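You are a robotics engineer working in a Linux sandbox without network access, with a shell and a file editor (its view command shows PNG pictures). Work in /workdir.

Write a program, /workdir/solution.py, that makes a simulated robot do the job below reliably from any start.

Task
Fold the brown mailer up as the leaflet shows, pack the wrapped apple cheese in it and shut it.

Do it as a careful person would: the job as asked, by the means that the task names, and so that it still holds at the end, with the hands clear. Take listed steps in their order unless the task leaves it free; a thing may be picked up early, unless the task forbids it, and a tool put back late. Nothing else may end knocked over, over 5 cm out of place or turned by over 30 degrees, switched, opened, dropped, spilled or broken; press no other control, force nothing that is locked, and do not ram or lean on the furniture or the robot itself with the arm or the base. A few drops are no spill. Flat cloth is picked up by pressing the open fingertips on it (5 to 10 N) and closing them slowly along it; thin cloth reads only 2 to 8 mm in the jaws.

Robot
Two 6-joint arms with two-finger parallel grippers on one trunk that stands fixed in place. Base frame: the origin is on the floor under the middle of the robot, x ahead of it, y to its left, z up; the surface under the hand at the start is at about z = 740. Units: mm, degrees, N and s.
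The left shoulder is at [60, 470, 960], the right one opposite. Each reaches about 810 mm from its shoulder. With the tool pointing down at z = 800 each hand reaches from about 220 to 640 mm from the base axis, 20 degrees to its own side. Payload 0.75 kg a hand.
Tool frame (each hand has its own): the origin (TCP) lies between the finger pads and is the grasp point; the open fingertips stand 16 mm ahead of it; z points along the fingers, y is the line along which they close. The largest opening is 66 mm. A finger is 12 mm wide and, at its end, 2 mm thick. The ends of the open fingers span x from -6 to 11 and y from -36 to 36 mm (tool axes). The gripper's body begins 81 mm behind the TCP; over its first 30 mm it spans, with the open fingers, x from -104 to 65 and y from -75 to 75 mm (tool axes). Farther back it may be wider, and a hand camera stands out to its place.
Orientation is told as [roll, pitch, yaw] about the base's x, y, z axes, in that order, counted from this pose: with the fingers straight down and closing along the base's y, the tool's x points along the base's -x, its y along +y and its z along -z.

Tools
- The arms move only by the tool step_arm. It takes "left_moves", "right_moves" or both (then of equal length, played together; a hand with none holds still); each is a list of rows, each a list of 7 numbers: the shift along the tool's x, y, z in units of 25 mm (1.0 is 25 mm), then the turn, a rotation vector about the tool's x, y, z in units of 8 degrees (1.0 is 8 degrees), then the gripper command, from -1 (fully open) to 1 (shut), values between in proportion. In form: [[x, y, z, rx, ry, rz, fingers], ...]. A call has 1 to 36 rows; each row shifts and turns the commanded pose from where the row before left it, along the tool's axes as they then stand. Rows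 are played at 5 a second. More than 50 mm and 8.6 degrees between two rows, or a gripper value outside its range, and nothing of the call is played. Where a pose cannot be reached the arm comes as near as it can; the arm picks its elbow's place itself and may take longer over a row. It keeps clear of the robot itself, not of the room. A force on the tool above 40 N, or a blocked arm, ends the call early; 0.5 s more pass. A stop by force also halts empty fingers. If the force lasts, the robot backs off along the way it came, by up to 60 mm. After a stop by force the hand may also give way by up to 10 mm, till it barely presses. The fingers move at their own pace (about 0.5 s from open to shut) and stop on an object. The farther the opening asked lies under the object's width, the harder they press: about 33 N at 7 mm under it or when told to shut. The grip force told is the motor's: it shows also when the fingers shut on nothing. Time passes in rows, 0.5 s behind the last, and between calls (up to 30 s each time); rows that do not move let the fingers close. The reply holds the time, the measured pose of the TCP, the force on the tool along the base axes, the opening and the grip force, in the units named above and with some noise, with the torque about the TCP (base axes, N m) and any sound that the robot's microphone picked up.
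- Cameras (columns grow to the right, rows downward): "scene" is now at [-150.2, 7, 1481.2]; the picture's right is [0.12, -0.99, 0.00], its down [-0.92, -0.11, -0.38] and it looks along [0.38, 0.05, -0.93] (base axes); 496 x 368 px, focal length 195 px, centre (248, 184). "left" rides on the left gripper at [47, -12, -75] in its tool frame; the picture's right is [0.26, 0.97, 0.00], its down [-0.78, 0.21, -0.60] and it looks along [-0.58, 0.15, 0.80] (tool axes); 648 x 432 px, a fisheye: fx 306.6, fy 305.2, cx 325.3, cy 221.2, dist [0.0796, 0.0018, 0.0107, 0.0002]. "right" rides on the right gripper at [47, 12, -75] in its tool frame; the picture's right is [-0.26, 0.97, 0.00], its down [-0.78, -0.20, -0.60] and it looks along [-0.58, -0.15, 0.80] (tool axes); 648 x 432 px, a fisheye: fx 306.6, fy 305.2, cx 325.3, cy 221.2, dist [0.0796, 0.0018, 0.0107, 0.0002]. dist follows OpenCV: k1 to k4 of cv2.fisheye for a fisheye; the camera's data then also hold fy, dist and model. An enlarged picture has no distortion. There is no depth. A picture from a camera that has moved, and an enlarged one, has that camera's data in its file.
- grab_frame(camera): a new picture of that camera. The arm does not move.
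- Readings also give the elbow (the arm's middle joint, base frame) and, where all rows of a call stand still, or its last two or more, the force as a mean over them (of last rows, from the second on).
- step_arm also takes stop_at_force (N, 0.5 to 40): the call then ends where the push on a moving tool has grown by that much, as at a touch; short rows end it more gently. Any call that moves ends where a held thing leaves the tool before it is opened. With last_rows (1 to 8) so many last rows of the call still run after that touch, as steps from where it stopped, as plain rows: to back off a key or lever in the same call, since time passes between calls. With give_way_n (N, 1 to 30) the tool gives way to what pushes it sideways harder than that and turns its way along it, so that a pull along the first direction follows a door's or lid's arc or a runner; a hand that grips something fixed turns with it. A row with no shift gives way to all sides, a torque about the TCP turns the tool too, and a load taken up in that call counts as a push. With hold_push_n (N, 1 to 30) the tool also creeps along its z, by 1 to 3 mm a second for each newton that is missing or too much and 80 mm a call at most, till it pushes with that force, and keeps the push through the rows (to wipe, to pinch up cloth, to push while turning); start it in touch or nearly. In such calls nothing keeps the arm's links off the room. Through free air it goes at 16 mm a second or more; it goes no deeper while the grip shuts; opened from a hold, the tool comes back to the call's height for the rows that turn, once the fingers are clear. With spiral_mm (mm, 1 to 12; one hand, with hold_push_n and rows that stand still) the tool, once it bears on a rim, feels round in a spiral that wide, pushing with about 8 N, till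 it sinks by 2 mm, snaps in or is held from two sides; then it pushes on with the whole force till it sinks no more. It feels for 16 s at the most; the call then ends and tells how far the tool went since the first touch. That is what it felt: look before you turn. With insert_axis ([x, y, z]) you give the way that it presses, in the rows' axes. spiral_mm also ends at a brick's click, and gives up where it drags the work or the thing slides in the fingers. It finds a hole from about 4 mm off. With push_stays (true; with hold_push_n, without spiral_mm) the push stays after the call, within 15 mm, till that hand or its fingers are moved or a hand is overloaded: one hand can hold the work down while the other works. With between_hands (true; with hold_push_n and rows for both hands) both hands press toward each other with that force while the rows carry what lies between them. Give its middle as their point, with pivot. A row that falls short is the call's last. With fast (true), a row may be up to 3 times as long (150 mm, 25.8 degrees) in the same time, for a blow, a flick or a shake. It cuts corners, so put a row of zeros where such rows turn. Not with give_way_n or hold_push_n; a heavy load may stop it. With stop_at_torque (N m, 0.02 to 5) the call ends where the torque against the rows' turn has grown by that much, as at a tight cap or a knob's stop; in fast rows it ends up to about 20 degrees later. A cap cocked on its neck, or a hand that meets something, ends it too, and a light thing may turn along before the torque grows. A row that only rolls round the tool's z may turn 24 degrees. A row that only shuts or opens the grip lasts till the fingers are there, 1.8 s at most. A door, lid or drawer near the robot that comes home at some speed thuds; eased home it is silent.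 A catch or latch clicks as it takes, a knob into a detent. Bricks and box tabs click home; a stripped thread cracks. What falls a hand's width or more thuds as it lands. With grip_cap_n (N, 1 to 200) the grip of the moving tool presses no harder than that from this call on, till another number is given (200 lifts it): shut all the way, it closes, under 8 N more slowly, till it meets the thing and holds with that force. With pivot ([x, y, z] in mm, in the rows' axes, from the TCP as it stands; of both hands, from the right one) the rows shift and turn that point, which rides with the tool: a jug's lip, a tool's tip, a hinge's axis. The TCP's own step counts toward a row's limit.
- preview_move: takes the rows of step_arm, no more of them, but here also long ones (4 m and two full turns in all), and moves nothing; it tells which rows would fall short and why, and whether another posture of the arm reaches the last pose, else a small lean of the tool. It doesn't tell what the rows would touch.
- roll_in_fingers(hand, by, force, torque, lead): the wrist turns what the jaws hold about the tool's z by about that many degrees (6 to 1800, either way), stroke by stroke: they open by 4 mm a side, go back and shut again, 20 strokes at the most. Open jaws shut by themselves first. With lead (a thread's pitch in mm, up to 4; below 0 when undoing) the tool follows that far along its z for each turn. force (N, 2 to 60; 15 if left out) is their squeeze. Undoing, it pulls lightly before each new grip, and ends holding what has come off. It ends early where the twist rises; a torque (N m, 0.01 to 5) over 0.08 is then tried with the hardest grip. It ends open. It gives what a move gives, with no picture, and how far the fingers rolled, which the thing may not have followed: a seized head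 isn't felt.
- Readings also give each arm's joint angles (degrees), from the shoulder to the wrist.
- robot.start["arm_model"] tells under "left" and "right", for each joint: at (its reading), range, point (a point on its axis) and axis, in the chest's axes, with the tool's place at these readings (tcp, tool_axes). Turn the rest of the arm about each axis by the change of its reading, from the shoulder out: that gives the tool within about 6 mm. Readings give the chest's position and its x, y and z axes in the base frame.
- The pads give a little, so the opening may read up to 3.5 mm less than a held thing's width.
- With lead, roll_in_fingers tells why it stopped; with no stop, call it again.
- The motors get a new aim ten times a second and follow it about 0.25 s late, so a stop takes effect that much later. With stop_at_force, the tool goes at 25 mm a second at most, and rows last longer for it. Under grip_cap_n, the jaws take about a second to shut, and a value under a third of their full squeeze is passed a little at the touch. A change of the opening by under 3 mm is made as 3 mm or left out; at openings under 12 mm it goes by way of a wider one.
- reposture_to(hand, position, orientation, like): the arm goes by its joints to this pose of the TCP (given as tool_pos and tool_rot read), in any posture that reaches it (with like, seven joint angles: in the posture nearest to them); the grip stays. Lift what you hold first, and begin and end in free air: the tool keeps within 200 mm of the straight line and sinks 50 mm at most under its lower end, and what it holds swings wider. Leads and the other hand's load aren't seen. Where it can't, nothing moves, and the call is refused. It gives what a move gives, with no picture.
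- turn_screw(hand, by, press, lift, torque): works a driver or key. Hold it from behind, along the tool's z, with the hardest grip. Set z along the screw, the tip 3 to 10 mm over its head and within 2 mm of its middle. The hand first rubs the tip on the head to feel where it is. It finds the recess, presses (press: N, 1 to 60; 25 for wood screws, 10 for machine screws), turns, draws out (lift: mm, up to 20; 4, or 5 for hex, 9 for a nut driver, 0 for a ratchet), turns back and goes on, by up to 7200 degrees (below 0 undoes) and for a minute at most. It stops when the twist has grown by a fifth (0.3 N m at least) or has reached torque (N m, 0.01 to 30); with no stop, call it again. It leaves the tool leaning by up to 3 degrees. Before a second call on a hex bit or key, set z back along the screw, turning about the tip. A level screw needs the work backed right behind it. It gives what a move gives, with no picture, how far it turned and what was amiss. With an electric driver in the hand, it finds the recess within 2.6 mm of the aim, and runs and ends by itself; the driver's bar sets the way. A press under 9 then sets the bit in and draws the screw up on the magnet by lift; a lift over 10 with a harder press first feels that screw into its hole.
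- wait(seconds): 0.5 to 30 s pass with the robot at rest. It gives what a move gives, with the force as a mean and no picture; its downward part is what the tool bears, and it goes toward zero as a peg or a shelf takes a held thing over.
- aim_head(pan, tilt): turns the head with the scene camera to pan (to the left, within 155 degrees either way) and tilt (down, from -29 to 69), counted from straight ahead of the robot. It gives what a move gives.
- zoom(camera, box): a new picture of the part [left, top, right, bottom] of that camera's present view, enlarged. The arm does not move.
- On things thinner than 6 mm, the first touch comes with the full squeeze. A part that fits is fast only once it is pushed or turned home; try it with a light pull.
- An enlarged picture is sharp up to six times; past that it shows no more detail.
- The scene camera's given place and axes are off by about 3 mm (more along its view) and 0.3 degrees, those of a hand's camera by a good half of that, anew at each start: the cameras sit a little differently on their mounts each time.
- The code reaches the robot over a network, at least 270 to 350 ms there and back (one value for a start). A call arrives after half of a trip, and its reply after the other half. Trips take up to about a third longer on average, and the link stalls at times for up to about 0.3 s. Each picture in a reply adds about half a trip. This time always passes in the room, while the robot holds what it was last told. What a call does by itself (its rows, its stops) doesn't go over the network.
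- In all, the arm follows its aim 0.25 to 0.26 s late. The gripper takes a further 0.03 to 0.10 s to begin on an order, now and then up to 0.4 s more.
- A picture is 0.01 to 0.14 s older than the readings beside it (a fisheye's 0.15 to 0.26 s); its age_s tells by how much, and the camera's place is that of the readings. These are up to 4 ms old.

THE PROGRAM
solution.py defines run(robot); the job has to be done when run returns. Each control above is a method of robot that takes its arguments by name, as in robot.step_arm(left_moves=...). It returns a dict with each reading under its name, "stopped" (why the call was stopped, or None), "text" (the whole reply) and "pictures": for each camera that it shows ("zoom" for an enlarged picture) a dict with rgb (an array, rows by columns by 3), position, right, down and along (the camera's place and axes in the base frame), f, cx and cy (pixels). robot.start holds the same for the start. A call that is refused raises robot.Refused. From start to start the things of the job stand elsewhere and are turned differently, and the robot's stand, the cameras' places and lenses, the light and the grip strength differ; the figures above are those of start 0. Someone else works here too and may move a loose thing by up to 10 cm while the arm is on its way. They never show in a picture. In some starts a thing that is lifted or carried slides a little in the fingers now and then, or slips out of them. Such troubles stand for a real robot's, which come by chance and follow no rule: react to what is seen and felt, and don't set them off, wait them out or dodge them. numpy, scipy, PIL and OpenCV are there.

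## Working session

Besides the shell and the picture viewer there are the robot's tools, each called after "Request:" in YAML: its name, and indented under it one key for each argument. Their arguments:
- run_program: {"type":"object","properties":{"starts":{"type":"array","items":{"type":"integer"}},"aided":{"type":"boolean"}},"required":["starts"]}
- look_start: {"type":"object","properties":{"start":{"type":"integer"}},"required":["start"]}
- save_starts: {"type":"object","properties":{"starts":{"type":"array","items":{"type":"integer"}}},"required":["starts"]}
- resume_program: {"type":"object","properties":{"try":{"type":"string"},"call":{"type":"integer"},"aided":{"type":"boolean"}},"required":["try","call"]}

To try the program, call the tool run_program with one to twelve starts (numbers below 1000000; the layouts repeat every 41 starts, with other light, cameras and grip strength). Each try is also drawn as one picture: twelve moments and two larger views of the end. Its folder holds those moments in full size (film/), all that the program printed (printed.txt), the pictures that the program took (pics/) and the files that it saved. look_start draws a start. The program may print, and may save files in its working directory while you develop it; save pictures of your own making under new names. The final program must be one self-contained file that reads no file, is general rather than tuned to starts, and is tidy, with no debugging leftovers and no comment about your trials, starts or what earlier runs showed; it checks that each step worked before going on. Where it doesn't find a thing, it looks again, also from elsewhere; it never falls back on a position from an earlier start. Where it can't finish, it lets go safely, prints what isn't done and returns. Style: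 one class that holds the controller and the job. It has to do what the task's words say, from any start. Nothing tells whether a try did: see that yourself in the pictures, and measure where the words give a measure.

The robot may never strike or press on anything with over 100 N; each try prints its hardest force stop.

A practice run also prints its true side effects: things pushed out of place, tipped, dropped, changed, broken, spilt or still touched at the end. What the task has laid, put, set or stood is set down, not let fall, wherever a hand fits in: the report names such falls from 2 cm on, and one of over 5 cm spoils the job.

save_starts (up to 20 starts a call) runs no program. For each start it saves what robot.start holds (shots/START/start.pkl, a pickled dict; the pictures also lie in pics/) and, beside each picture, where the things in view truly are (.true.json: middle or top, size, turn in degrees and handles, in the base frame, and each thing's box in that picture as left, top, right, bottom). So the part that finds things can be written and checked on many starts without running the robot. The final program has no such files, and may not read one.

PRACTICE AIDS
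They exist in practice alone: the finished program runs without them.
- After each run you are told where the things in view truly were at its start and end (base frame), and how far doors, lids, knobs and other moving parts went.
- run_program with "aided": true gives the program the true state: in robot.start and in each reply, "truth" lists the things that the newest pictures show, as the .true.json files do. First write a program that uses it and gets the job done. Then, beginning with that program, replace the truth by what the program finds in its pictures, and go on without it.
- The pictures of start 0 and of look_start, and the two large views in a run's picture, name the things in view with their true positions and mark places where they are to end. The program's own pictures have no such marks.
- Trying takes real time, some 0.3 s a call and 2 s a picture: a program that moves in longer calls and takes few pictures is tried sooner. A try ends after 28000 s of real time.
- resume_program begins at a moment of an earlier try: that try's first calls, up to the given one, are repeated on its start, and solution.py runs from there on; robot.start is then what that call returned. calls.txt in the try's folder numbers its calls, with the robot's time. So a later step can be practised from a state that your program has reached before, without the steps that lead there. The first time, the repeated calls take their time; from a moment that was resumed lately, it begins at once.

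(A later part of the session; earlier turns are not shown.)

```bash
cd /workdir && sed -n 860,1260p core.py
```

```text
        if not self.packed:
            self.find_cheese()

    def hand_view(self, side):
        """A hand's picture, with the camera placed as the calibration has it, and its mount on the tool."""
        view = make_view(self.call('grab_frame', camera=HAND[side])['pictures'][HAND[side]])
        point, axes = self.read_pose(side)
        mount = (view['eye'] - point) @ axes, axes.T @ view['axes']
        eye, axes = self.camera_pose(side, self.read_joints(side), mount, self.calibration[side])
        return {**view, 'eye': eye, 'axes': axes}, mount

    def camera_pose(self, side, joints, mount, calibration):
        """Place and axes of a hand's camera."""
        point, axes = self.true_pose(side, joints, calibration)
        return point + axes @ (mount[0] + calibration[9:]), axes @ mount[1]

    def sight(self, side):
        """Finds from the blank in a hand's picture where that hand truly is, and refits the arm's calibration."""
        view, mount = self.hand_view(side)
        about, span = self.true_pose(side)[0], 12 + 45 / (1 + len(self.sightings[side]))
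        change, information, agree, found = fit_camera(view, self.mailer, about, vec(10, 10, 10, 4, 4, 4), span)
        if agree < 60 or agree < 0.8 * found:
            return False
        seen = shifted(view, about, change)
        spread = np.linalg.inv(information) + np.diag(vec(0.7, 0.7, 0.7, 0.15, 0.15, 0.15) ** 2)
        self.sightings[side].append((self.read_joints(side), mount, seen['eye'], seen['axes'], about - view['eye'],
                                     np.linalg.inv(np.linalg.cholesky(spread))))
        self.calibration[side] = least_squares(lambda values: self.sighting_errors(side, values),
                                               self.calibration[side], loss='soft_l1', f_scale=2).x
        return True

    def sighting_errors(self, side, calibration):
        """How far a calibration is from zero and from explaining each sighting."""
        errors = [calibration / CALIBRATION_SPREAD]
        for joints, mount, seen_eye, seen_axes, lever, weight in self.sightings[side]:
            eye, axes = self.camera_pose(side, joints, mount, calibration)
            rotation = axes @ seen_axes.T
            errors.append(weight @ np.r_[eye - seen_eye + rotation @ lever - lever, turn_of(rotation)])
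        return np.concatenate(errors)

    # ------------------------------------------------------------ common moves

    def reaches(self, side, goal):
        return arm_joints(side, goal['point'] - self.calibration[side][6:9], goal['axes']) is not None

    def idle(self, side):
        """Where a hand waits out of the view: far to the side or, once the folding has begun, beside the mailer."""
        if self.work_place:
            return self.at(side, *STANDBY, OPEN, free=True, place=self.work_place)
        return self.at(side, (280, 470, 200), aim(0, 90), OPEN, free=True, place=ROBOT)

    def press(self, points, axes, force, opening=0, finger=0):
        """Sets fingertips down, each hand on its point of the card, and presses there; tells where they stand."""
        def go(rise, push, pace=25):
            self.move({side: [self.at(side, point + vec(0, 0, rise), axes[side], opening, finger, (0, 0, -push))]
                       for side, point in points.items()}, pace)

        points = {side: vec(*point, 2 * HALF + 6.5 * abs(axes[side][2, 0])) for side, point in points.items()}
        go(5, 0)
        self.settle(*points)
        go(0, 6, 4)
        for side in points:
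            points[side] = self.fingertip(side, finger)
            goal = self.at(side, points[side], axes[side], opening, finger)
            self.joints[side] = self.joints_for(side, goal['point'], goal['axes'])
        go(0, force)
        excess = max(np.linalg.norm(self.read(side, 'contact_force')) for side in points) - 28
        if excess > 1:
            go(0, force - excess)
        return points

    def squeeze(self, sides, opening, cap=200):
        """Opens or shuts the fingers where the hands stand, pressing no harder than the cap."""
        self.play({side: [(self.joints[side], opening, self.load[side])] for side in sides}, rest=3, grip_cap_n=cap)

    def lift(self, *sides, height=40, back=0):
        """Takes hands straight up, and back along their fingers."""
        poses = {side: self.true_pose(side) for side in sides}
        self.move({side: [{'point': point + share * (vec(0, 0, height) - back * axes[:, 2]), 'axes': axes,
                           'opening': self.opening[side], 'force': np.zeros(3), 'free': False} for share in (0.05, 1)]
                   for side, (point, axes) in poses.items()})

    # ------------------------------------------------------------ making room

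    def get_ready(self):
        """Takes both hands out of the view and finds the blank, the cheese and the places to work at."""
        for side in HAND:
            goal = self.idle(side)
            self.reposture(side, goal['point'], goal['axes'])
        for pan in (GAZE['pan'], 30, -20):
            self.call('aim_head', pan=pan, tilt=GAZE['tilt'])
            if self.find_blank(level=True):
                break
        else:
            raise Stopped('the blank was not found')
        self.find_cheese()
        self.choose_places()
        self.call('aim_head', **GAZE)

    def choose_places(self):
        """Where on the free table the blank is to lie, and where the cheese is to wait."""
        view = shifted(self.scene, *self.scene_error)
        cells = np.stack([MAP_X, MAP_Y, np.full_like(MAP_X, TABLE)], -1)
        free = table_map(view, 'table') > 0.5
        free |= first_hits(panel_frames(self.mailer), view['eye'], cells.reshape(-1, 3))[0].reshape(free.shape) >= 0
        free |= (abs(from_world(self.cheese, cells)[..., :2] - (12, 0)) < (88, 50)).all(-1)
        free = cv2.morphologyEx(free.astype(np.uint8), cv2.MORPH_CLOSE, np.ones((5, 5), np.uint8))
        room = cv2.erode(free, np.ones((int(160 / MAP_CELL), int(130 / MAP_CELL)), np.uint8)) > 0
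        room &= (MAP_Y < -215) & (MAP_X < 610) & ((MAP_X > 570) | (MAP_Y < -420))
        if not room.any():
            raise Stopped('there is no room for the cheese')
        cell = np.unravel_index(np.where(room, np.hypot(MAP_X - 590, MAP_Y + 310), np.inf).argmin(), room.shape)
        self.waiting = {'x': MAP_X[cell], 'y': MAP_Y[cell], 'heading': 0.0}

    def sight_from_afar(self, side):
        """A first calibration of a hand, from wherever it can see the blank."""
        shoulder = JOINT_STEPS[0, :2] * (1, -side)
        way = vec(self.mailer['x'] + 40, self.mailer['y']) - shoulder
        place = {**self.mailer, 'heading': np.degrees(np.arctan2(way[1], way[0]))}
        for offset in range(60, 400, 30):
            goal = self.at(side, (-offset, 0, 150), aim(0, 80), OPEN, free=True, place=place)
            if self.reaches(side, goal):
                self.move({side: [goal]}, pace=45)
                if self.find_blank() and self.sight(side):
                    return
        raise Stopped(f'the {HAND[side]} hand does not see the blank')

    def grasp_cheese(self):
        """Looks at the cheese from just above until it lies as expected, takes it by its long sides; gives the grip."""
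        for _ in range(5):
            place = {**self.cheese, 'heading': (self.cheese['heading'] + 60) % 180 - 60}
            grip = aim(0, np.interp(place['x'], (220, 310), (108, 80)))
            self.move({RIGHT: [self.at(RIGHT, (0, 0, 110), grip, OPEN, free=True, place=place),
                               self.at(RIGHT, (0, 0, 55), grip, OPEN, place=place)]}, pace=35)
            self.settle(RIGHT)
            view = self.hand_view(RIGHT)[0]
            seen, agree = fit_cheese(view, place, 40)
            if agree < 30:
                self.lift(RIGHT, height=100)
                self.move({RIGHT: [self.idle(RIGHT)]}, pace=45)
                self.find_cheese()
                continue
            self.cheese = seen
            if distance(seen, place) > 20:
                continue
            self.move({RIGHT: [self.at(RIGHT, (0, 0, 42), grip, OPEN, place=seen)]})
            self.settle(RIGHT, within=1.2)
            self.move({RIGHT: [self.at(RIGHT, (0, 0, CHEESE_HOLD), grip, OPEN, place=seen)]}, pace=10)
            self.squeeze([RIGHT], 0, GENTLE)
            if self.holds_cheese():
                return grip
            self.squeeze([RIGHT], OPEN)
            self.lift(RIGHT, height=70)
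        raise Stopped('the cheese could not be taken')

    def holds_cheese(self):
        return abs(self.read(RIGHT, 'width') - CHEESE[1]) < 7

    def clear_cheese(self):
        """Moves the cheese, close over the table, to where it is out of the way of the folding."""
        if not self.sightings[RIGHT]:
            self.sight_from_afar(RIGHT)
        grip, start = self.grasp_cheese(), self.cheese
        corner = {**start, 'y': min(start['y'], self.waiting['y']), 'heading': 0}
        self.move({RIGHT: [self.at(RIGHT, (0, 0, CHEESE_HOLD + height), grip, force=(0, 0, 2.5), place=place)
                           for place, height in ((start, 10), (corner, 10), (self.waiting, 10))]},
                  pace=20, carrying=True)
        self.move({RIGHT: [self.at(RIGHT, (0, 0, CHEESE_HOLD - 1), grip, place=self.waiting)]}, pace=5)
        self.squeeze([RIGHT], OPEN)
        self.cheese = self.waiting
        self.lift(RIGHT, height=70)
        self.move({RIGHT: [self.idle(RIGHT)]}, pace=45)
        self.find_cheese()

    def sliding_axes(self, points):
        """Two hands lean apart; a single one trails behind its way."""
        lean = -40 if len(points) == 2 else 40
        return {side: turn(0, 0, -side * self.mailer['heading'] * 0.7) @ aim(lean, 81, lean) for side in points}

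    def slide(self, points, axes, stations):
        """Draws the mailer over the table, by way of these places, with the fingertips that press on it."""
        last = self.mailer
        for station in stations:
            start, end = (vec(*map(place.get, PLACE)) for place in (last, station))
            for values in np.linspace(start, end, 2 + int(np.linalg.norm((end - start) * (1, 1, 2.4)) / 70))[1:]:
                place, ways = dict(zip(PLACE, values)), {}
                for side, point in points.items():
                    point[2] = self.fingertip(side)[2]
                    way = from_world(place, to_world(last, point, side), side) - point
                    force = -5 * way / max(np.linalg.norm(way), 8) - (0, 0, 10)
                    ways[side] = [self.at(side, point, axes[side], force=force, place=stage) for stage in (last, place)]
                self.move(ways, pace=15)
                last = place
        self.mailer = {**self.mailer, **last}
        self.lift(*points, height=115 - min(point[2] for point in points.values()))

    def place_blank(self):
        """Draws the blank to the middle with the left hand and squares it up with both."""
        for _ in range(7):
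            self.find_blank()
            off = distance(self.mailer, FLAT_PLACE)
            if off < 14 and abs(self.mailer['heading']) < 3:
                return
            if off > 90:
                ahead = max(np.clip(80 + self.mailer['heading'], 55, 115), min(350 - self.mailer['x'], 150))
                points = {LEFT: (ahead, 10)}
            else:
                points = {side: (np.clip(side * self.mailer['heading'] * 3, 0, 95), 130) for side in HAND}
            self.move({side: [self.at(side, (*point, 110), self.sliding_axes(points)[side], OPEN, free=True)]
                       for side, point in points.items()}, pace=45)
            before = self.mailer
            self.find_blank()
            if distance(self.mailer, before) > 10 or not all([self.sight(side) for side in points]):
                continue
            axes, nearer = self.sliding_axes(points), {**self.mailer, 'x': FLAT_PLACE['x'] + 15}
            self.move({side: [self.at(side, (*point, 28), axes[side])] for side, point in points.items()})
            self.slide(self.press(points, axes, 10), axes,
                       [FLAT_PLACE] if len(points) == 2 else [nearer, {**nearer, 'y': FLAT_PLACE['y']}])
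        raise Stopped('the blank could not be laid in the middle')

    def calibrate(self):
        """Shows the blank to both hands in the postures that they will work in."""
        for point, axes in (((0, 140, 100), aim(-90, 85, -90)), ((0, 150, 70), aim(-90, 60, -90)),
                            ((0, 230, 60), aim(-90, 40, -90)), ((120, 170, 80), aim(-75, 45, -100)),
                            ((-10, 150, 110), aim(-20, 75, 10))):
            self.move({side: [self.at(side, point, axes, OPEN, free=True)] for side in HAND}, pace=40)
            self.find_blank()
            for side in HAND:
                self.sight(side)
        if min(map(len, self.sightings.values())) < 4:
            raise Stopped('the hands could not be calibrated')
        ahead = max(self.true_pose(side)[0][0] - self.read_pose(side)[0][0] for side in HAND)
        self.work_place = {'x': WORK_X + max(ahead, -4), 'y': 0.0, 'heading': 0.0}
        self.stand_by()

    # ------------------------------------------------------------ folding

    def angle(self, name, side=None):
        """The angle of a fold as last seen; 0 is flat."""
        return self.mailer.get(f'{HAND[side]} {name}' if side else name, 0)

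    def expect(self, side=None, **angles):
        """Notes the angles that a step should have left; the next look starts from them."""
        self.mailer = {**self.mailer, **{f'{HAND[side]} {name}' if side else name: angles[name] for name in angles}}

    def stand_by(self, *sides):
        self.move({side: [self.at(side, *STANDBY, OPEN, free=True)] for side in sides or HAND}, pace=45)

    def recover(self):
        """After a stop: lets go, draws both hands back and up, and makes their commands known again."""
        for side in HAND:
            with suppress(Stopped):
                self.reposture(side, *self.read_pose(side))
            width = self.read(side, 'width')
            self.opening[side] = min(width + 14, OPEN) if width > 1 else 0
        self.play({side: [(self.joints[side], self.opening[side], self.load[side])] for side in HAND},
                  rest=3, grip_cap_n=200)
        for side in sorted(HAND, key=lambda side: -self.true_pose(side)[0][2]):
            for height, back in ((9, 3), (3, 25), (0, 30), (35, 0), (35, 0), (35, 0)):
                with suppress(Stopped):
                    if self.true_pose(side)[0][2] < TABLE + (220 if back else 150):
                        self.lift(side, height=height, back=back)
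            goal = self.idle(side)
            self.reposture(side, goal['point'], goal['axes'])

    def hold(self, side, point, dip, opening, force=18):
        """Holds the mailer down with two fingertips; tells where they stand."""
        axes = aim(-90, dip)
        self.move({side: [self.at(side, (point[0], point[1] + 40, 85), axes, opening, free=True),
                          self.at(side, (*point, 25), axes, opening)]}, pace=40)
        return self.press({side: point}, {side: axes}, force, opening)[side]

    def let_go(self, side):
        """Takes a hand that holds the mailer down away to the side."""
        self.lift(side, height=30)
        point = self.fingertip(side)
        self.move({side: [self.at(side, point + vec(0, 30, 50), aim(-90, 55), self.opening[side]),
                          self.at(side, *STANDBY, OPEN, free=True)]}, pace=40)

    def crease(self, side, heel, outward, upright):
        """Lifts a flat flap: one fingertip presses by its crease, the other grips its edge, and the hand tips over."""
        outward, peak = vec(*outward, 0), 45
        finger = -int(np.sign(upright[:, 1] @ outward))
        press, grip = CREASE_FORCES[self.repeats % len(CREASE_FORCES)]

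        def tipped(by):
            return turn(*by * np.cross(outward, (0, 0, 1))) @ upright

        def tip_over(*angles):
            width = self.read(side, 'width')
            self.move({side: [{**self.at(side, heel, tipped(by), width, finger, (0, 0, -press)), 'opening': 0}
                              for by in angles]}, pace=10)

        self.move({side: [self.at(side, (*heel, 70), tipped(-1.9), OPEN, finger, free=True)]}, pace=40)
        for tries_left in (2, 1, 0):
            self.press({side: heel}, {side: tipped(-1.9)}, press, OPEN, finger)
            self.squeeze([side], 0, grip)
            miss = self.read(side, 'width') - FLAP_SPAN
            if abs(miss) < 4.2 or not tries_left:
                break
            self.squeeze([side], OPEN)
            self.lift(side, height=10)
            if miss > -14:
                heel = heel + outward[:2] * np.clip(miss, -5, 3)
        heel = self.fingertip(side, finger)
        tip_over(-1.9, -1.9, -1.2, -0.7, 0, 1, 3, 7)
        if self.read(side, 'width') > 52:
            while peak > 30 and not self.reaches(side, self.at(side, heel, tipped(peak + 3), 57, finger)):
                peak -= 2
            tip_over(20, peak, peak, peak)
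            if self.read(side, 'width') > 52:
                tip_over(20)
        if self.read(side, 'width') > 20:
            self.squeeze([side], OPEN)
        self.lift(side, height=70)
        self.stand_by(side)

    def crease_inner_wall(self, side):
        self.crease(side, (0, 169), (0, 1), aim(0, 90))

    def crease_back_ear(self):
        self.crease(LEFT, (88, 92), (0, 1), aim(0, 83))

    def crease_front_wall(self):
        self.crease(LEFT, (-64, 76), (-1, 0), aim(-90, 90))

    def raise_back_wall(self):
        """Takes the left back ear by its faces, lifts the back wall by it and leaves the ear straight."""
        def grip(wall, ear, opening=0, back=0):
            angles = {'back': wall, 'left back ear': ear}
            return self.by_faces(LEFT, 'left back ear', (97, 122), angles, aim(-128, 0, -90), opening, back)

        def under(*point):
            return self.at(LEFT, point, aim(-115, 30, -90), OPEN, 1)

        self.hold(RIGHT, (-24, 20), 52, 50)
        self.move({LEFT: [approach(under(114, 175, 45)), under(112, 166, 9)]}, pace=35)
        self.settle(LEFT)
        self.move({LEFT: [under(106, 148, 8), under(97, 122, 8), grip(0, 39, 8)]}, pace=8)
        self.squeeze([LEFT], 0)
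        self.move({LEFT: [grip(wall, np.interp(wall, (20, 90), (39, 8))) for wall in np.linspace(0, 90, 12)]},
                  pace=12, rest=20)
        self.move({LEFT: [grip(*angles) for angles in ((88, -5), (80, -18), (68, -18), (54, -5))]}, pace=14)
        self.squeeze([LEFT], 20)
        self.move({LEFT: [grip(54, -5, 20, 60)]})
        self.expect(LEFT, **{'back ear': 0})
        self.stand_by(LEFT)
        self.let_go(RIGHT)

    def behind_lid(self, angle, inset=72):
        """The shut fingertips behind the lid, just above its crease, with the back wall at this angle."""
        axes = aim(np.interp(angle, (45, 90, 150), (-90, -110, -100)), np.interp(angle, (45, 100, 150), (18, 16, 36)),
                   np.interp(angle, (45, 100), (-35, 0)))
        return self.against(LEFT, 'lid', (np.interp(angle, (70, 130), (150, 138)), inset), {'back': angle}, axes)

    def overbend_back_wall(self):
        """Bends the back wall far over, so that it springs back to upright."""
        first = self.angle('back') - 12
        self.hold(RIGHT, (-12, 152), 46, 62, 24)
        self.move({LEFT: [approach(self.behind_lid(first + 5, 190)), self.behind_lid(first, 160)]}, pace=40)
        self.move({LEFT: [self.behind_lid(first, 112), self.behind_lid(first + 10)]}, pace=12)
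        self.swing(LEFT, self.behind_lid, first + 10, peak=156, last=88, push=6, dwell=20)
        self.move({LEFT: [self.behind_lid(72), self.behind_lid(72, 180)]})
        self.stand_by(LEFT)
        self.let_go(RIGHT)

    def behind_front_wall(self, angle, gap=0):
        """The outer finger's pad on the front wall's edge or, once the wall leans in, its tip on the wall's face."""
        axes = aim(-87, 62, 180)
        if angle >= 90:
            return self.against(LEFT, 'front', (-113.5, 68), {'front': angle}, axes, OPEN, 1, gap)
        edge = spot('front', (-124.5, 68, -HALF), {'front': angle})
        return self.at(LEFT, vec(edge[0] - gap, 68, max(edge[2] - 11, 6)), axes, OPEN, 1)

    def overbend_front_wall(self):
        """Bends the front wall far over, so that it springs back to upright."""
        self.hold(RIGHT, (41, -5), 52, 22)
        first = self.angle('front')
        start = self.behind_front_wall(first, 9)
        self.move({LEFT: [approach(start, vec(0, 30, 70)), start]}, pace=35)
        self.settle(LEFT)
        self.move({LEFT: [{**self.behind_front_wall(first), 'force': vec(4, 0, 0)}]}, pace=6)
        self.swing(LEFT, self.behind_front_wall, first, peak=164, last=84, push=7, dwell=20, bias=vec(4, 0, 0))
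        self.move({LEFT: [self.behind_front_wall(80, 10)]})
        self.lift(LEFT, height=60)
        self.stand_by(LEFT)
        self.let_go(RIGHT)

    def shift_mailer(self):
        """Draws the part-folded mailer to its place; each hand presses where the panels on its side leave room."""
        points, axes = {}, self.sliding_axes(HAND)
        for side in HAND:
            if self.wall_stands(side):
                axes[side] = aim(-90 if self.angle('wing', side) > 50 else -72, 52, -90)
                points[side] = self.hold_on_wall(side, 12, axes[side])
            elif self.angle('outer', side) > 10:
                points[side], axes[side] = self.hold_inside(side, 10, 18), INSIDE_AXES
            elif self.angle('back') > 55 or self.angle('front') > 55:
                points[side], axes[side] = self.hold(side, (-8, 125), 58, 0, 11), aim(-90, 58)
            else:
                point = np.clip(300 - self.mailer['x'] + 2.3 * side * self.mailer['heading'], 0, 30), 132
```

```bash
cd /workdir && sed -n 1260,1641p core.py
```

```text
                point = np.clip(300 - self.mailer['x'] + 2.3 * side * self.mailer['heading'], 0, 30), 132
                self.move({side: [self.at(side, (*point, 110), axes[side], free=True),
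                                  self.at(side, (*point, 28), axes[side])]}, pace=40)
                points.update(self.press({side: point}, axes, 10))
        self.slide(points, axes, [self.due_place()])
        self.stand_by()

    def swing(self, side, pose, first, peak, last, push, dwell=1.5, bias=0):
        """Bends a panel: the hand follows pose(angle) to the peak, or till it meets too much force, and eases back."""
        def stroke(start, end):
            way = []
            for angle in np.linspace(start, end, 2 + int(abs(end - start) / 7)):
                goal, ahead = pose(angle), pose(angle + 1)['tip']
                share = np.clip((angle - min(first, last) if end > start else angle - last) / (peak - last), 0, 1)
                along = (ahead - goal['tip']) / np.linalg.norm(ahead - goal['tip'])
                way.append({**goal, 'force': share * push * along + (1 - share) * bias * (end > start), 'angle': angle})
            return way[1:]

        way = stroke(first, peak)
        while way:
            count = len(way) - 4 if len(way) < 8 else 4
            part, way = way[:max(count, 1)], way[max(count, 1):]
            self.move({side: part}, pace=12)
            if np.linalg.norm(self.read(side, 'contact_force')) > 23:
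                break
        self.call('wait', seconds=dwell)
        self.move({side: stroke(part[-1]['angle'], min(last, part[-1]['angle'] - 25))}, pace=16)

    def against(self, side, panel, point, angles, axes, opening=0, finger=0, gap=0):
        """A waypoint that lays a fingertip on the outer face of a panel, at a point of the flat blank."""
        middle = spot(panel, (*point, 0), angles)
        normal = spot(panel, (*point, -1), angles) - middle
        return self.at(side, middle + normal * (HALF + gap + abs(normal @ axes) @ (6, 1.5, 0)), axes, opening, finger)

    def behind_ear(self, side, wall, angle, gap=0):
        """The shut fingertips behind an ear, high enough to clear the side wall; the ear's wall gives as it turns."""
        ear, end = f'left {wall} ear', 1 if wall == 'back' else -1
        azimuth = np.interp(angle, (0, 70, 150), (-108, -82, -64)) if wall == 'back' else -75
        axes = aim(azimuth, np.interp(angle, (20, 75), (39, 45)), -90)
        lean = np.interp(angle, (0, 40, 135), (self.angle(wall), 90, 84 if wall == 'back' else 98))
        height = 78 + np.clip(self.angle('inner', side) - 15, 0, 18)
        return self.against(side, ear, (end * height, 137), {wall: lean, ear: angle}, axes, gap=gap)

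    def fold_ear(self, side, wall):
        """Pushes one ear far in, so that it springs back to stand along the side."""
        first = self.angle(f'{wall} ear', side)
        start = self.behind_ear(side, wall, first, 22)
        self.move({side: [approach(start, -65 * start['axes'][:, 2]), start]}, pace=35)
        self.swing(side, lambda angle: self.behind_ear(side, wall, angle), first - 12,
                   peak=156 if wall == 'back' else 132, last=70, push=3, dwell=3)
        self.move({side: [self.at(side, (0, 175, 60), aim(-85, 45, -90))]})

    def fold_ears(self, side):
        """Turns in both ears of a side while the other hand holds the mailer."""
        self.hold(-side, (-8, 112), 54, 50)
        for wall in ('back', 'front'):
            if self.angle(f'{wall} ear', side) < 68:
                self.fold_ear(side, wall)
        self.stand_by(side)
        self.let_go(-side)

    def under_side_wall(self, side, angle, gap=0):
        """The lower fingertip under the end of the side wall, with the outer wall at this angle."""
        angles = {'left outer': angle, 'left inner': self.angle('inner', side) + angle / 8}
        return self.against(side, 'left inner', (-10, 212), angles, aim(-90, 30 + angle / 15, -90), OPEN, 1, gap)

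    def raise_side_wall(self, side):
        """Slips a finger under the creased end of a side wall and swings the wall up."""
        first = self.angle('outer', side)
        if first < 8:
            way = [self.at(side, point, aim(-90, 30, -90), OPEN, 1) for point in ((-10, 250, 40), (-10, 245, 8))]
        else:
            way = [self.under_side_wall(side, first, gap) for gap in (30, 12)]
        self.move({side: [approach(way[0]), way[1]]}, pace=35)
        self.settle(side)
        if first < 8:
            self.move({side: [self.at(side, (-10, 213, 7), aim(-90, 30, -90), OPEN, 1)]}, pace=12)
        self.swing(side, lambda angle: self.under_side_wall(side, angle), first - 2, peak=90, last=36, push=2)

    def crease_wall_top(self, side):
        """Takes the side wall by its faces down to its top crease and overbends that crease."""
        def grip(outer, dip, opening=0, back=0, press=0):
            axes = aim(-90, dip, 90)
            point = spot('left outer', (-16, 161.4, 0), {'left outer': outer}) - back * axes[:, 2]
            return self.at(side, point, axes, opening, force=(0, 0, -press))

        self.move({side: [self.at(side, (-16, 235, 125), aim(-90, 45, -90), OPEN), approach(grip(42, 76, 56, 90))]},
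                  pace=40)
        self.move({side: [grip(46, 76, 56, 12)]})
        self.settle(side)
        self.move({side: [grip(46, 76, 50, -0.7), grip(46, 76, 14, -0.7)]}, pace=10, rest=2)
        self.squeeze([side], 0, 7)
        self.squeeze([side], 0)
        self.move({side: [grip(36, 90, 0, -1), grip(20, 108, 0, 0, 2), grip(10, 122, 0, 0, 4)]}, pace=12, rest=12)
        self.move({side: [grip(38, 110, 0, 3)]}, pace=12)
        self.squeeze([side], 24)
        self.move({side: [grip(38, 110, 24, 100), self.at(side, (-16, 215, 150), aim(-90, 80, 90), 24)]}, pace=35)

    def over_side_wall(self, side, outer, rolled, gap=0):
        """The upper fingertip on the inner wall, the lower one backing the outer wall."""
        top = np.interp(rolled, (20, 75, 130, 180), (0, 55, 85, 90))
        dip = np.interp(outer + rolled, (150, 185, 220, 239, 246, 254, 269), (37, 60, 77, 88, 95, 95, 91))
        angles = {'left outer': outer, 'left top': top, 'left inner': rolled - top}
        axes = aim(-90, dip, -90, WALL_LEAN)
        point = WALL_GRIP, np.interp(outer + rolled, (105, 158, 195), (197, 206, 215))
        behind = spot('left outer', (0, 120, -3), angles)
        normal = behind - spot('left outer', (0, 120, -2), angles)
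        opening = (behind - spot('left inner', (*point, -2.5), angles)) @ normal / (axes[:, 1] @ normal)
        opening += np.interp(outer, (65, 82), (25, 0))
        return self.against(side, 'left inner', point, angles, axes, np.clip(opening, 0, OPEN), -1, gap)

    def astride(self, side, height, opening, press=0):
        """The fingers on either side of a standing side wall."""
        return self.at(side, (WALL_GRIP, 93, height), aim(-90, 90, -90, WALL_LEAN), opening, force=(0, 0, -press))

    def roll_side_wall(self, side):
        """Stands the outer wall up and rolls the inner one over the ears; the other hand makes way midway."""
        def roll(first, last):
            self.move({side: [self.over_side_wall(side, np.interp(angle, (90, 150), (84, 89)), angle)
                              for angle in np.linspace(first, last, 2 + int((last - first) / 7))]}, pace=10)

        outer, rolled = self.angle('outer', side), self.angle('top', side) + self.angle('inner', side)
        start = self.over_side_wall(side, outer, rolled, 30)
        self.move({side: [approach(start, vec(0, 30 * side, 55)), start]}, pace=35)
        self.move({side: [self.over_side_wall(side, angle, rolled, gap)
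                          for angle, gap in zip(np.linspace(outer, 84, 7), (4, 3, 2, 1, 0, 0, 0))]}, pace=14)
        roll(rolled, 130)
        self.leave_inside(-side)
        roll(130, 172)

    def latch_side_wall(self, side, clicks):
        """Squeezes the wall shut low down, then rubs its inner half down until the tabs click into their slots."""
        self.move({side: [self.astride(side, 22, 32)]}, pace=8)
        for height, grip, push in ((12, 10, 17), (16, 10, 21), (20, 14, 23)):
            self.move({side: [self.astride(side, height, 28)]}, pace=8)
            self.settle(side)
            self.squeeze([side], 0, 200)
            self.squeeze([side], 0, grip)
            self.move({side: [self.astride(side, 9, 0, push)]}, rest=3)
            self.move({side: [self.astride(side, self.fingertip(side)[2] + 1, 0)]})
            self.squeeze([side], 24)
            if self.clicks > clicks:
                self.latched.add(side)
                self.expect(side, outer=90, top=81, inner=99)
                break
        self.lift(side, height=90)

    def leave_inside(self, side):
        """Takes a hand that holds the floor out of the box."""
        self.lift(side, height=3)
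        self.move({side: [self.at(side, point, INSIDE_AXES) for point in ((-17, 50, 85), (-17, 170, 110))]}, pace=35)

    def fold_side_wall(self, side):
        """Stands a side wall up, rolls it over the ears and latches it, from wherever an earlier attempt left it."""
        clicks = self.clicks
        if not self.wall_stands(side):
            self.hold_inside(-side)
            if self.angle('top', side) < 30:
                self.raise_side_wall(side)
                self.crease_wall_top(side)
                self.see_mailer([f'{HAND[side]} {name}' for name in ('outer', 'top', 'inner')])
                if self.angle('top', side) < 30:
                    raise Stopped('the top of the wall is not creased')
            self.roll_side_wall(side)
        else:
            self.move({side: [approach(self.astride(side, 130, 36)), self.astride(side, 70, 36)]}, pace=35)
        self.latch_side_wall(side, clicks)
        self.stand_by()

    def hold_inside(self, side, force=18, inset=32):
        """Holds the box down by its floor; tells where the fingertips stand."""
        self.move({side: [self.at(side, (-14, 120, 120), INSIDE_AXES, free=True),
                          self.at(side, (-17, inset, 85), INSIDE_AXES)]}, pace=40)
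        return self.press({side: (-17, inset)}, {side: INSIDE_AXES}, force)[side]

    # ------------------------------------------------------------ packing and shutting

    def pack_cheese(self):
        """Carries the cheese low to the box, lifts it over the side wall and sets it down inside."""
        grip = self.grasp_cheese()
        level = turn(0, 0, -90) @ grip
        tilted = turn(0, -9, 0) @ level

        def holding(x, y, height, axes):
            return self.at(RIGHT, (x, y, CHEESE_HOLD + height), axes, force=(0, 0, 2.5))

        x, y, _ = self.fingertip(RIGHT)
        taken = turn(0, 0, self.mailer['heading'] - self.cheese['heading']) @ grip
        self.move({RIGHT: [holding(x, y, 14, taken), holding(x, max(y, 255), 14, taken), holding(-14, 255, 14, level),
                           holding(-14, 215, 14, level)]}, pace=20, carrying=True)
        try:
            self.move({RIGHT: [holding(-14, 200, 88, tilted), holding(-14, 0, 88, tilted), holding(-1, 0, 60, tilted),
                               holding(0, 0, 20, tilted)]}, pace=20, carrying=True)
        except Stopped:
            if self.holds_cheese():
                self.reposture(RIGHT, *self.read_pose(RIGHT))
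                self.move({RIGHT: [holding(*self.fingertip(RIGHT)[:2], 100, tilted), holding(-14, 215, 100, tilted),
                                   holding(-14, 215, 2, level)]}, pace=15)
            raise
        self.move({RIGHT: [self.at(RIGHT, (0, 0, CHEESE_HOLD + 3), tilted)]}, pace=5, rest=2)
        self.squeeze([RIGHT], 63, GENTLE)
        way_out = (-4, 0, 45), (-16, 0, 100), (-16, 190, 125)
        self.move({RIGHT: [self.at(RIGHT, point, tilted, 63) for point in way_out]})
        self.squeeze([RIGHT], OPEN)
        self.stand_by(RIGHT)

    def by_faces(self, side, panel, point, angles, axes, opening=0, back=0):
        """A waypoint with a panel between the fingers; point and axes are those in the flat blank."""
        frame, origin = panel_frame(panel, angles)
        return self.at(side, frame @ (vec(*point, 0) - back * axes[:, 2]) + origin, frame @ axes, opening)

    def fold_wings(self):
        """Takes a wing in each hand, turns both in and leads them into the box, which half shuts the lid."""
        def grip(side, lid, share, opening, back):
            wing = share * 90 + (1 - share) * self.angle('wing', side)
            angles = {'back': self.angle('back'), 'lid': lid, 'left wing': wing}
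            return self.by_faces(side, 'left wing', (205, 121), angles, aim(-170, 0, -90), opening, back)

        def both(lid, share, opening=0, back=0):
            return {side: [grip(side, *values, opening, back) for values in np.broadcast(lid, share)] for side in HAND}

        lid = self.angle('lid')
        self.move({side: [approach(way[0])] for side, way in both(lid, 0, 40, 75).items()}, pace=35)
        self.move(both(lid, 0, 40, 36))
        self.settle(*HAND)
        self.move(both(lid, 0, 40), pace=14)
        self.squeeze(HAND, 0)
        self.move(both(np.linspace(lid, min(lid, 8), 10), np.linspace(0, 1, 10)), pace=12)
        self.move(both(np.linspace(min(lid, 8), 61, 12), 1), pace=10, rest=10)
        self.squeeze(HAND, 16)
        self.move(both(60, 0.98, 16, 48), pace=14)
        self.move({side: [self.at(side, (-70, 170, 110), aim(0, 40), 16),
                          self.at(side, (-50, 210, 130), aim(0, 70), 16)] for side in HAND}, pace=35)
        self.stand_by()

    def crease_tuck(self):
        """Takes the tuck flap by its faces, from the side, and bends it down."""
        def grip(lid, tuck, opening=0, back=0):
            angles = {'back': self.angle('back'), 'lid': lid, 'tuck': tuck}
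            return self.by_faces(LEFT, 'tuck', (280, 67), angles, aim(-90, 0, 90), opening, back)

        first = self.angle('lid'), self.angle('tuck')
        self.move({LEFT: [approach(grip(*first, 40, 110)), grip(*first, 40, 40)]}, pace=35)
        self.settle(LEFT)
        self.move({LEFT: [grip(*first, 40)]}, pace=14)
        self.squeeze([LEFT], 0)
        self.move({LEFT: [grip(*angles) for angles in np.linspace(first, (42, 94), 10)]}, pace=12, rest=12)
        self.move({LEFT: [grip(*angles) for angles in np.linspace((42, 94), (36, 52), 5)]}, pace=12)
        self.squeeze([LEFT], 16)
        self.move({LEFT: [grip(36, 52, 16, 70)]})
        self.expect(lid=38, tuck=48)

    def over_lid(self, lid, tuck, gap=0, press=0):
        """One fingertip on the lid and the other on the tuck flap, astride their crease."""
        angles = {'back': self.angle('back'), 'lid': lid, 'tuck': tuck}
        upper = spot('lid', (226, 32, -HALF - 4 - gap), angles)
        lower = spot('tuck', (np.interp(lid, (56, 70), (283, 272)), 32, -HALF - 5 - gap), angles)
        span = upper - lower
        axes = turn(0, -np.degrees(np.arctan2(span[2], span[0])), 0) @ aim(-90, 30, 180)
        return self.at(LEFT, (upper + lower) / 2, turn(0, 0, -8) @ axes, min(np.linalg.norm(span), OPEN),
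                       force=(np.interp(tuck, (60, 115), (0, 3)), 0, -press))

    def hold_on_wall(self, side, force, axes):
        """Holds the box down with shut fingertips on top of its side wall; tells where they stand."""
        def on_wall(inset, height, press=0):
            return self.at(side, (-5, inset, height), axes, force=(0, 0, -press))

        self.move({side: [approach(on_wall(135, 105))]}, pace=35)
        for inset in (93.5, 91):
            self.move({side: [on_wall(inset + 8, 84), on_wall(inset, 75)]}, pace=14)
            self.settle(side, within=1.2)
            self.move({side: [on_wall(inset, 68, 6), on_wall(inset, 68, force)]}, pace=4)
            if self.fingertip(side)[2] > 61:
                return self.fingertip(side)
        raise Stopped('the box is not held')

    def shut_lid(self):
        """Bends the tuck flap in behind the front wall and presses the lid home."""
        def follow(start, end, press, rest=0):
            way = [self.over_lid(*angles, press=press) for angles in np.linspace(start, end, 6)]
            self.move({LEFT: way}, pace=8, rest=rest)

        lid, tuck = self.angle('lid'), min(self.angle('tuck'), 48)
        start = self.over_lid(lid, tuck, 12) if lid < 62 else self.over_lid(77, 0, 16)
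        self.hold_on_wall(RIGHT, 17, aim(-90, 52, -90))
        self.move({LEFT: [approach(start, -50 * start['axes'][:, 2]), start]}, pace=35)
        self.settle(LEFT)
        if lid < 62:
            follow((lid, tuck), (54, 60), 0)
            follow((54, 60), (54, 121), 1)
            follow((54, 121), (70, 120), 3)
            follow((70, 90), (77, 0), 5)
        follow((77, 0), (93, 0), 9, rest=10)
        self.lift(*HAND, height=50)
        self.stand_by()

    # ------------------------------------------------------------ the order of the work

    def rolled(self, side):
        """How far the inner wall is turned from the outer one."""
        return self.angle('top', side) + self.angle('inner', side)

    def wall_stands(self, side):
        return self.angle('outer', side) > 80 and self.rolled(side) > 160

    def due_place(self):
        return FLAT_PLACE if self.angle('back') < 24 else self.work_place

    def out_of_place(self):
        """Whether the mailer lies too far from where both hands can work on it."""
        place = self.due_place()
        off = self.mailer['x'] - place['x'], self.mailer['y'] - place['y'], self.mailer['heading']
        return max(-off[0] / 12, off[0] / 18, abs(off[1]) / 24, abs(off[2]) / 6) > self.slack

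    def next_step(self):
        """The step that is due, judged by what was last seen, with its arguments; None once the job is done."""
        if not self.waiting:
            return 'get_ready',
        angle, wings = self.angle, min(self.angle('wing', side) for side in HAND)
        open_sides = [side for side in (RIGHT, LEFT) if not self.wall_stands(side)
                      or side not in self.latched and self.attempts['fold_side_wall', side] < 2]
        if not self.packed and self.cheese['x'] < 545 and distance(self.cheese, self.waiting) > 35:
            return 'clear_cheese',
        if not self.work_place:
            return ('place_blank',) if self.out_of_place() else ('calibrate',)
        if self.out_of_place() and not 25 < wings < 75:
            return 'shift_mailer',
        for side in open_sides:
            if angle('outer', side) + self.rolled(side) < 9:
                return 'crease_inner_wall', side
        if angle('back') < 24:
            return ('raise_back_wall',) if angle('back ear', LEFT) + 0.8 * angle('back') > 11 else ('crease_back_ear',)
        if angle('back') < 55 and angle('front') < 85 - 4 * self.attempts['overbend_front_wall',]:
            return ('overbend_front_wall',) if angle('front') > 11 else ('crease_front_wall',)
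        if not self.attempts['fold_ears', LEFT] and angle('back') < 88 - 5 * self.attempts['overbend_back_wall',]:
            return 'overbend_back_wall',
        for side in open_sides[::-1]:
            if angle('outer', side) < 10 and min(angle('front ear', side), angle('back ear', side)) < 68:
                return 'fold_ears', side
        if open_sides:
            return 'fold_side_wall', open_sides[0]
        if not self.packed:
            return 'pack_cheese',
        if wings < 75:
            return 'fold_wings',
        if angle('tuck') < (32 if angle('lid') < 62 else 72):
            return 'crease_tuck',
        return ('shut_lid',) if angle('back') + angle('lid') < 177 else None

    def do(self, name, *arguments):
        """Does one step, comes clear if it is cut short, and looks at what it has left."""
        self.slack = 1
        try:
            getattr(self, name)(*arguments)
        except Stopped as problem:
            self.slack = 0.5 if 'reach' in str(problem) else 1
            print(f"{name.replace('_', ' ')} was cut short: {problem}")
            self.recover()
        if self.work_place:
            self.look()

    def run(self):
        """Does the steps that are due until the job is done, or lets go and tells what is left."""
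        step = self.next_step()
        try:
            while step:
                self.repeats = self.attempts[step]
                if self.repeats >= (12 if step[0] == 'shift_mailer' else 6):
                    raise Stopped('it failed again and again')
                self.attempts[step] += 1
                self.do(*step)
                step = self.next_step()
        except (Stopped, ValueError, cv2.error) as problem:
            with suppress(Stopped):
                self.recover()
            print(f"Not done: {step[0].replace('_', ' ')} and all that follows it ({problem}).")
        else:
            print('The mailer is folded and shut, with the cheese in it.')


def run(robot):
    MailerJob(robot).run()
```

```bash
cd /workdir && python3 an.py 075; cat harness.py; cat w.sh; ls runs/075_start19 | head -50
```

```text
075_start13 shut_lid#528 {right top: 95>80, right inner: 86>99} | The mailer is folded and shut, with the cheese in it.
075_start15 crease_front#209 w52/59/59/59/59; oback#264 [-8,4,3]; shift_mailer#511 again {front: 89>83}; shift_mailer#530 again {front: 89>82}; wings#549 again {front: 90>82}; crease_tuck#563 {front: 90>81}; shut_lid#584 {front: 89>81} | The mailer is folded and shut, with the cheese in it.
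075_start16 crease_tuck#522 {right wing: 87>99, y: 18>15}; shut_lid#545 {left wing: 89>62}; wings#562 again the left hand cannot reach [300. 128. 745.] {left wing: 89>64}; wings#579 again the left hand cannot reach [297. 131. 751.] {left wing: 89>66, y: 18>22}; wings#596 again the left hand cannot reach [298. 130. 749.] {left wing: 89>68, y: 18>22}; wings#613 again the left hand cannot reach [297. 129. 751.] {left wing: 89>68, y: 18>22}; wings#630 again the left hand cannot reach [297. 129. 749.] {left outer: 90>96, left wing: 89>69, y: 18>22} | Not done: fold wings and all that follows it (it failed agai
075_start18  | The mailer is folded and shut, with the cheese in it.
075_start19 wings#502 [-2,10,0]; crease_tuck#517 {left top: 81>40}; side 1#537 again [17,90,-1] stopped in row 6 (right hand): the force on the tool passed its limit  {left top: 81>8, right top: 79>60} 0 clicks; shift_mailer#557 again stopped in row 6 (left hand): the force on the tool passed its limit a {left top: 81>8, right top: 79>60}; shift_mailer#577 again stopped in row 6 (left hand): the force on the tool passed its limit a {left top: 81>7, right top: 79>60, y: -67>-64} seen mailer 32.6 seen mailer 43.4; shift_mailer#603 again the left hand cannot reach [426. -42. 763.] {left top: 81>7, right top: 79>60, x: 451>444, y: -141>-64, heading: 3>0} {left top: 81>7, right top: 79>60, y: -141>-138} seen mailer 36.0 seen mailer 50.3 seen mailer 37.6; shift_mailer#620 again the left hand cannot reach [ 434. -117.  841.] {left top: 81>7, right top: 79>14}; shift_mailer#637 again the left hand cannot reach [ 432. -118.  841.] {front: 90>82, left top: 81>7, right top: 79>14}; shift_mailer#654 again the left hand cannot reach [ 432. -119.  841.] {front: 90>81, left outer: 90>96, left top: 81>7, right top: 79>13};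 shift_mailer#671 again the left hand cannot reach [ 432. -118.  841.] {front: 90>80, left top: 81>7, right top: 79>14}; shift_mailer#688 again the left hand cannot reach [ 432. -118.  841.] {front: 90>79, left outer: 90>96, left top: 81>7, right top: 79>14}; shift_mailer#705 again the left hand cannot reach [ 432. -119.  841.] {front: 90>78, left top: 81>7, right top: 79>13}; shift_mailer#722 again the left hand cannot reach [ 432. -118.  841.] {front: 90>78, left top: 81>7, right top: 79>13}; shift_mailer#739 again the left hand cannot reach [ 432. -118.  841.] {front: 90>77, left top: 81>7, right top: 79>14} | Not done: shift mailer and all that follows it (it failed ag
075_start20 crease_inner 1#174 w64/57/57/57/57; oback#308 [-10,7,4]; shift_mailer#544 again {left top: 94>80, left inner: 85>99}; wings#563 {left top: 94>80, left inner: 85>99}; crease_tuck#577 {left top: 95>80, left inner: 85>99}; shut_lid#600 {left top: 95>80, left inner: 85>99, right top: 94>79, right inner: 86>99} | The mailer is folded and shut, with the cheese in it.
import sys,pickle,glob,builtins,traceback,time
import numpy as np, core
from core import *
np.set_printoptions(precision=1,suppress=True,linewidth=200)
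_f=[]
def log(*a):
    if not _f: _f.append(open('log.txt','w'))
    builtins.print(*[f'{x:.1f}' if isinstance(x,(float,np.floating)) else {k:round(float(v),1) if isinstance(v,(float,np.floating)) else v for k,v in x.items()} if isinstance(x,dict) else x for x in a],file=_f[0],flush=True)
core.print=log
class Dev(MailerJob):
    def __init__(s,robot,run=None):
        s.n=0; s.truth={}; s.rec=[]
        if run is None: super().__init__(robot)
        else:
            snaps=[pickle.load(open(f,'rb')) for f in glob.glob(f'/workdir/runs/{run}/snap*.pkl')]
            sn=min(snaps,key=lambda x:abs(x['readings']['time_s']-robot.start.get('time_s',x['readings']['time_s'])))
            s.__dict__.update(sn); s.robot=robot; s.rec=[]; s.until=None; log('resumed at call',s.n,s.readings['time_s'],robot.start.get('time_s'))
        s.note(robot.start)
    def note(s,r):
        for t in r.get('truth') or []: s.truth[t['name'].replace('brown mailer','').strip() or 'base']=t
    def call(s,tool,**a):
        s.n+=1; r=super().call(tool,**a); s.note(r)
        if tool=='zoom': s.last_zoom=r['pictures']['zoom']
        if tool in('step_arm','reposture_to'):
            extra=[l[:170] for l in r['text'].split('\n') if l.strip() and not l.startswith(('left_','right_','time_s','chest','head pan','truth')) and 'joints allow' not in l and 'stops so far' not in l]
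            if r['stopped'] or extra: log('   !',s.n,r['stopped'] or extra)
        return r
    def snap(s,name):
        s.call('wait',seconds=0.5)
        d={k:v for k,v in s.__dict__.items() if k not in('robot','rec')}; d['readings']={k:v for k,v in s.readings.items() if k!='pictures'}
        pickle.dump(d,open(f'snap{s.n}.pkl','wb')); log(f'== {name}: call {s.n} t {s.readings["time_s"]}',*[s.mailer[k] for k in('x','y','heading')])
    def sight(s,side):
        b=s.true_pose(side); ok=super().sight(side); a=s.true_pose(side)
        ok and len(s.sightings[side])>1 or log('sight',HAND[side],ok,a[0]-b[0],s.calibration[side]); return ok
    def say(s,side,finger=0,*more):
        m=s.true_pose(side,s.joints[side])[0]
        log(s.n,HAND[side][0],'tip',s.fingertip(side,finger),'err',s.true_pose(side)[0]-m,'F',s.read(side,'contact_force'),'w',s.read(side,'width'),*more)
    def shot(s,P=(20,0,40),size=420):
        v=s.zoom(to_world(s.mailer,vec(*P)),size); s.angles(); return v
    def angles(s):
        b=s.truth.get('base')
        if b: log('   ang',s.n,{k.replace(' wall','').replace('left ','L').replace('right ','R'):round(t['now']) for k,t in s.truth.items() if 'now' in t and abs(t['now'])>1.5 and 'switch' not in k}.__repr__().replace("'",''),b['centre'],b['yaw']+90,b['tilt'])
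    def true_state(s):
        b=s.truth['base']; m={'x':b['centre'][0],'y':b['centre'][1],'heading':b['yaw']+90}
        for k,t in s.truth.items():
            if 'now' in t and 'switch' not in k: m[k.replace('wall top','top').replace(' wall','').replace('lid wing','wing').replace(' flap','')]=t['now']
        return m
    def move(s,ways,pace=25,*a,**k):
        try: super().move(ways,pace,*a,**k)
        finally:
            if pace<20 or a or k:
                for side in ways: s.say(side,1,s.fingertip(side,-1),sys._getframe(1).f_code.co_name)
    def squeeze(s,sides,opening,cap=200):
        super().squeeze(sides,opening,cap)
        for side in sides: s.say(side,1,s.fingertip(side,-1),'squeeze',opening,s.read(side,'grip_force'))
    def press(s,points,*a,**k):
        r=super().press(points,*a,**k)
        for side in points: s.say(side,0,'pressed')
        return r
    def see_cheese(s):
        b=s.cheese; ok=super().see_cheese()
        if not ok or b is None or distance(b,s.cheese)>5: log('  seen cheese',ok,s.cheese)
        return ok
    def closeup(s,side,P,half=90):
        v=s.hand_view(side)[0]; c=np.clip(project(v,to_world(s.mailer,vec(*P))),(half,half*.67),(648-half,432-half*.67))
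        s.call('zoom',camera=HAND[side],box=[int(x) for x in np.r_[c-(half,half*.67),c+(half,half*.67)]])
    def see_mailer(s,*a,**k):
        prev=s.mailer
        try: return super().see_mailer(*a,**k)
        finally:
            if 'base' in s.truth:
                s.angles(); m=s.true_state(); pickle.dump((s.last_zoom,s.scene_error,prev,m,a[0],list(a[1]) if len(a)>1 else []),open(f'look{s.n}.pkl','wb'))
                if not hasattr(s,'bias'): s.bias={k:s.mailer[k]-m[k] for k in'xy'}
                m={**m,**{k:m[k]+s.bias[k] for k in'xy'}}
                bad={k:f'{m.get(k,0):.0f}>{v:.0f}' for k,v in s.mailer.items() if abs(v-m.get(k,0))>(3 if k in('x','y') else 1.5 if k=='heading' else 12 if 'wing' in k or 'ear' in k or 'top' in k or 'inner' in k else 6) and not('ear' in k and m.get(k.split()[0]+' outer',0)>84)}
                if bad: log('   MISREAD',s.n,bad)
            else: log('   saw',s.n,{k.replace('left ','L').replace('right ','R'):round(v) for k,v in s.mailer.items() if abs(v)>3}.__repr__().replace("'",''))
    def do(s,name,*a):
        log('>>',name,*a[:1])
        super().do(name,*a); s.snap(name)
        if s.until==name: raise SystemExit
    until=None; step=do
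def guard(f):
    def run(robot):
        try: f(robot)
        except SystemExit: pass
        except Exception: log(traceback.format_exc()[-900:])
    return run
_refine=core.refine
def refine(v,m):
    r=_refine(v,m)
    if r[1]<0.6: log('  seen mailer',r[1]*100)
    return r
core.refine=refine
sh v.sh ${1:--} 110 | grep -v '^get_ready\|^place_blank\|^calibrate:  | #' | sed -E 's/sight (left|right) True \[[^]]*\] \[[^]]*\];//; s/! [0-9]+ \[heard: click, click\];/CLICK/' | cut -c1-260
calls.txt
film
film.png
log.txt
look110.pkl
look127.pkl
look144.pkl
look169.pkl
look187.pkl
look204.pkl
look231.pkl
look259.pkl
look301.pkl
look343.pkl
look381.pkl
look402.pkl
look437.pkl
look463.pkl
look482.pkl
look501.pkl
look516.pkl
look536.pkl
look556.pkl
look576.pkl
look595.pkl
look599.pkl
look619.pkl
look636.pkl
look653.pkl
look670.pkl
look687.pkl
look704.pkl
look721.pkl
look738.pkl
look92.pkl
pics
printed.txt
snap113.pkl
snap130.pkl
snap147.pkl
snap172.pkl
snap190.pkl
snap207.pkl
snap234.pkl
snap262.pkl
snap304.pkl
snap31.pkl
snap346.pkl
snap405.pkl
snap466.pkl
```

```bash
cd /workdir && grep -nE "^==|MISREAD|cut short|seen|Not done" runs/075_start15/printed.txt | tail -32 | cut -c1-260
```

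```text
(no output)
```

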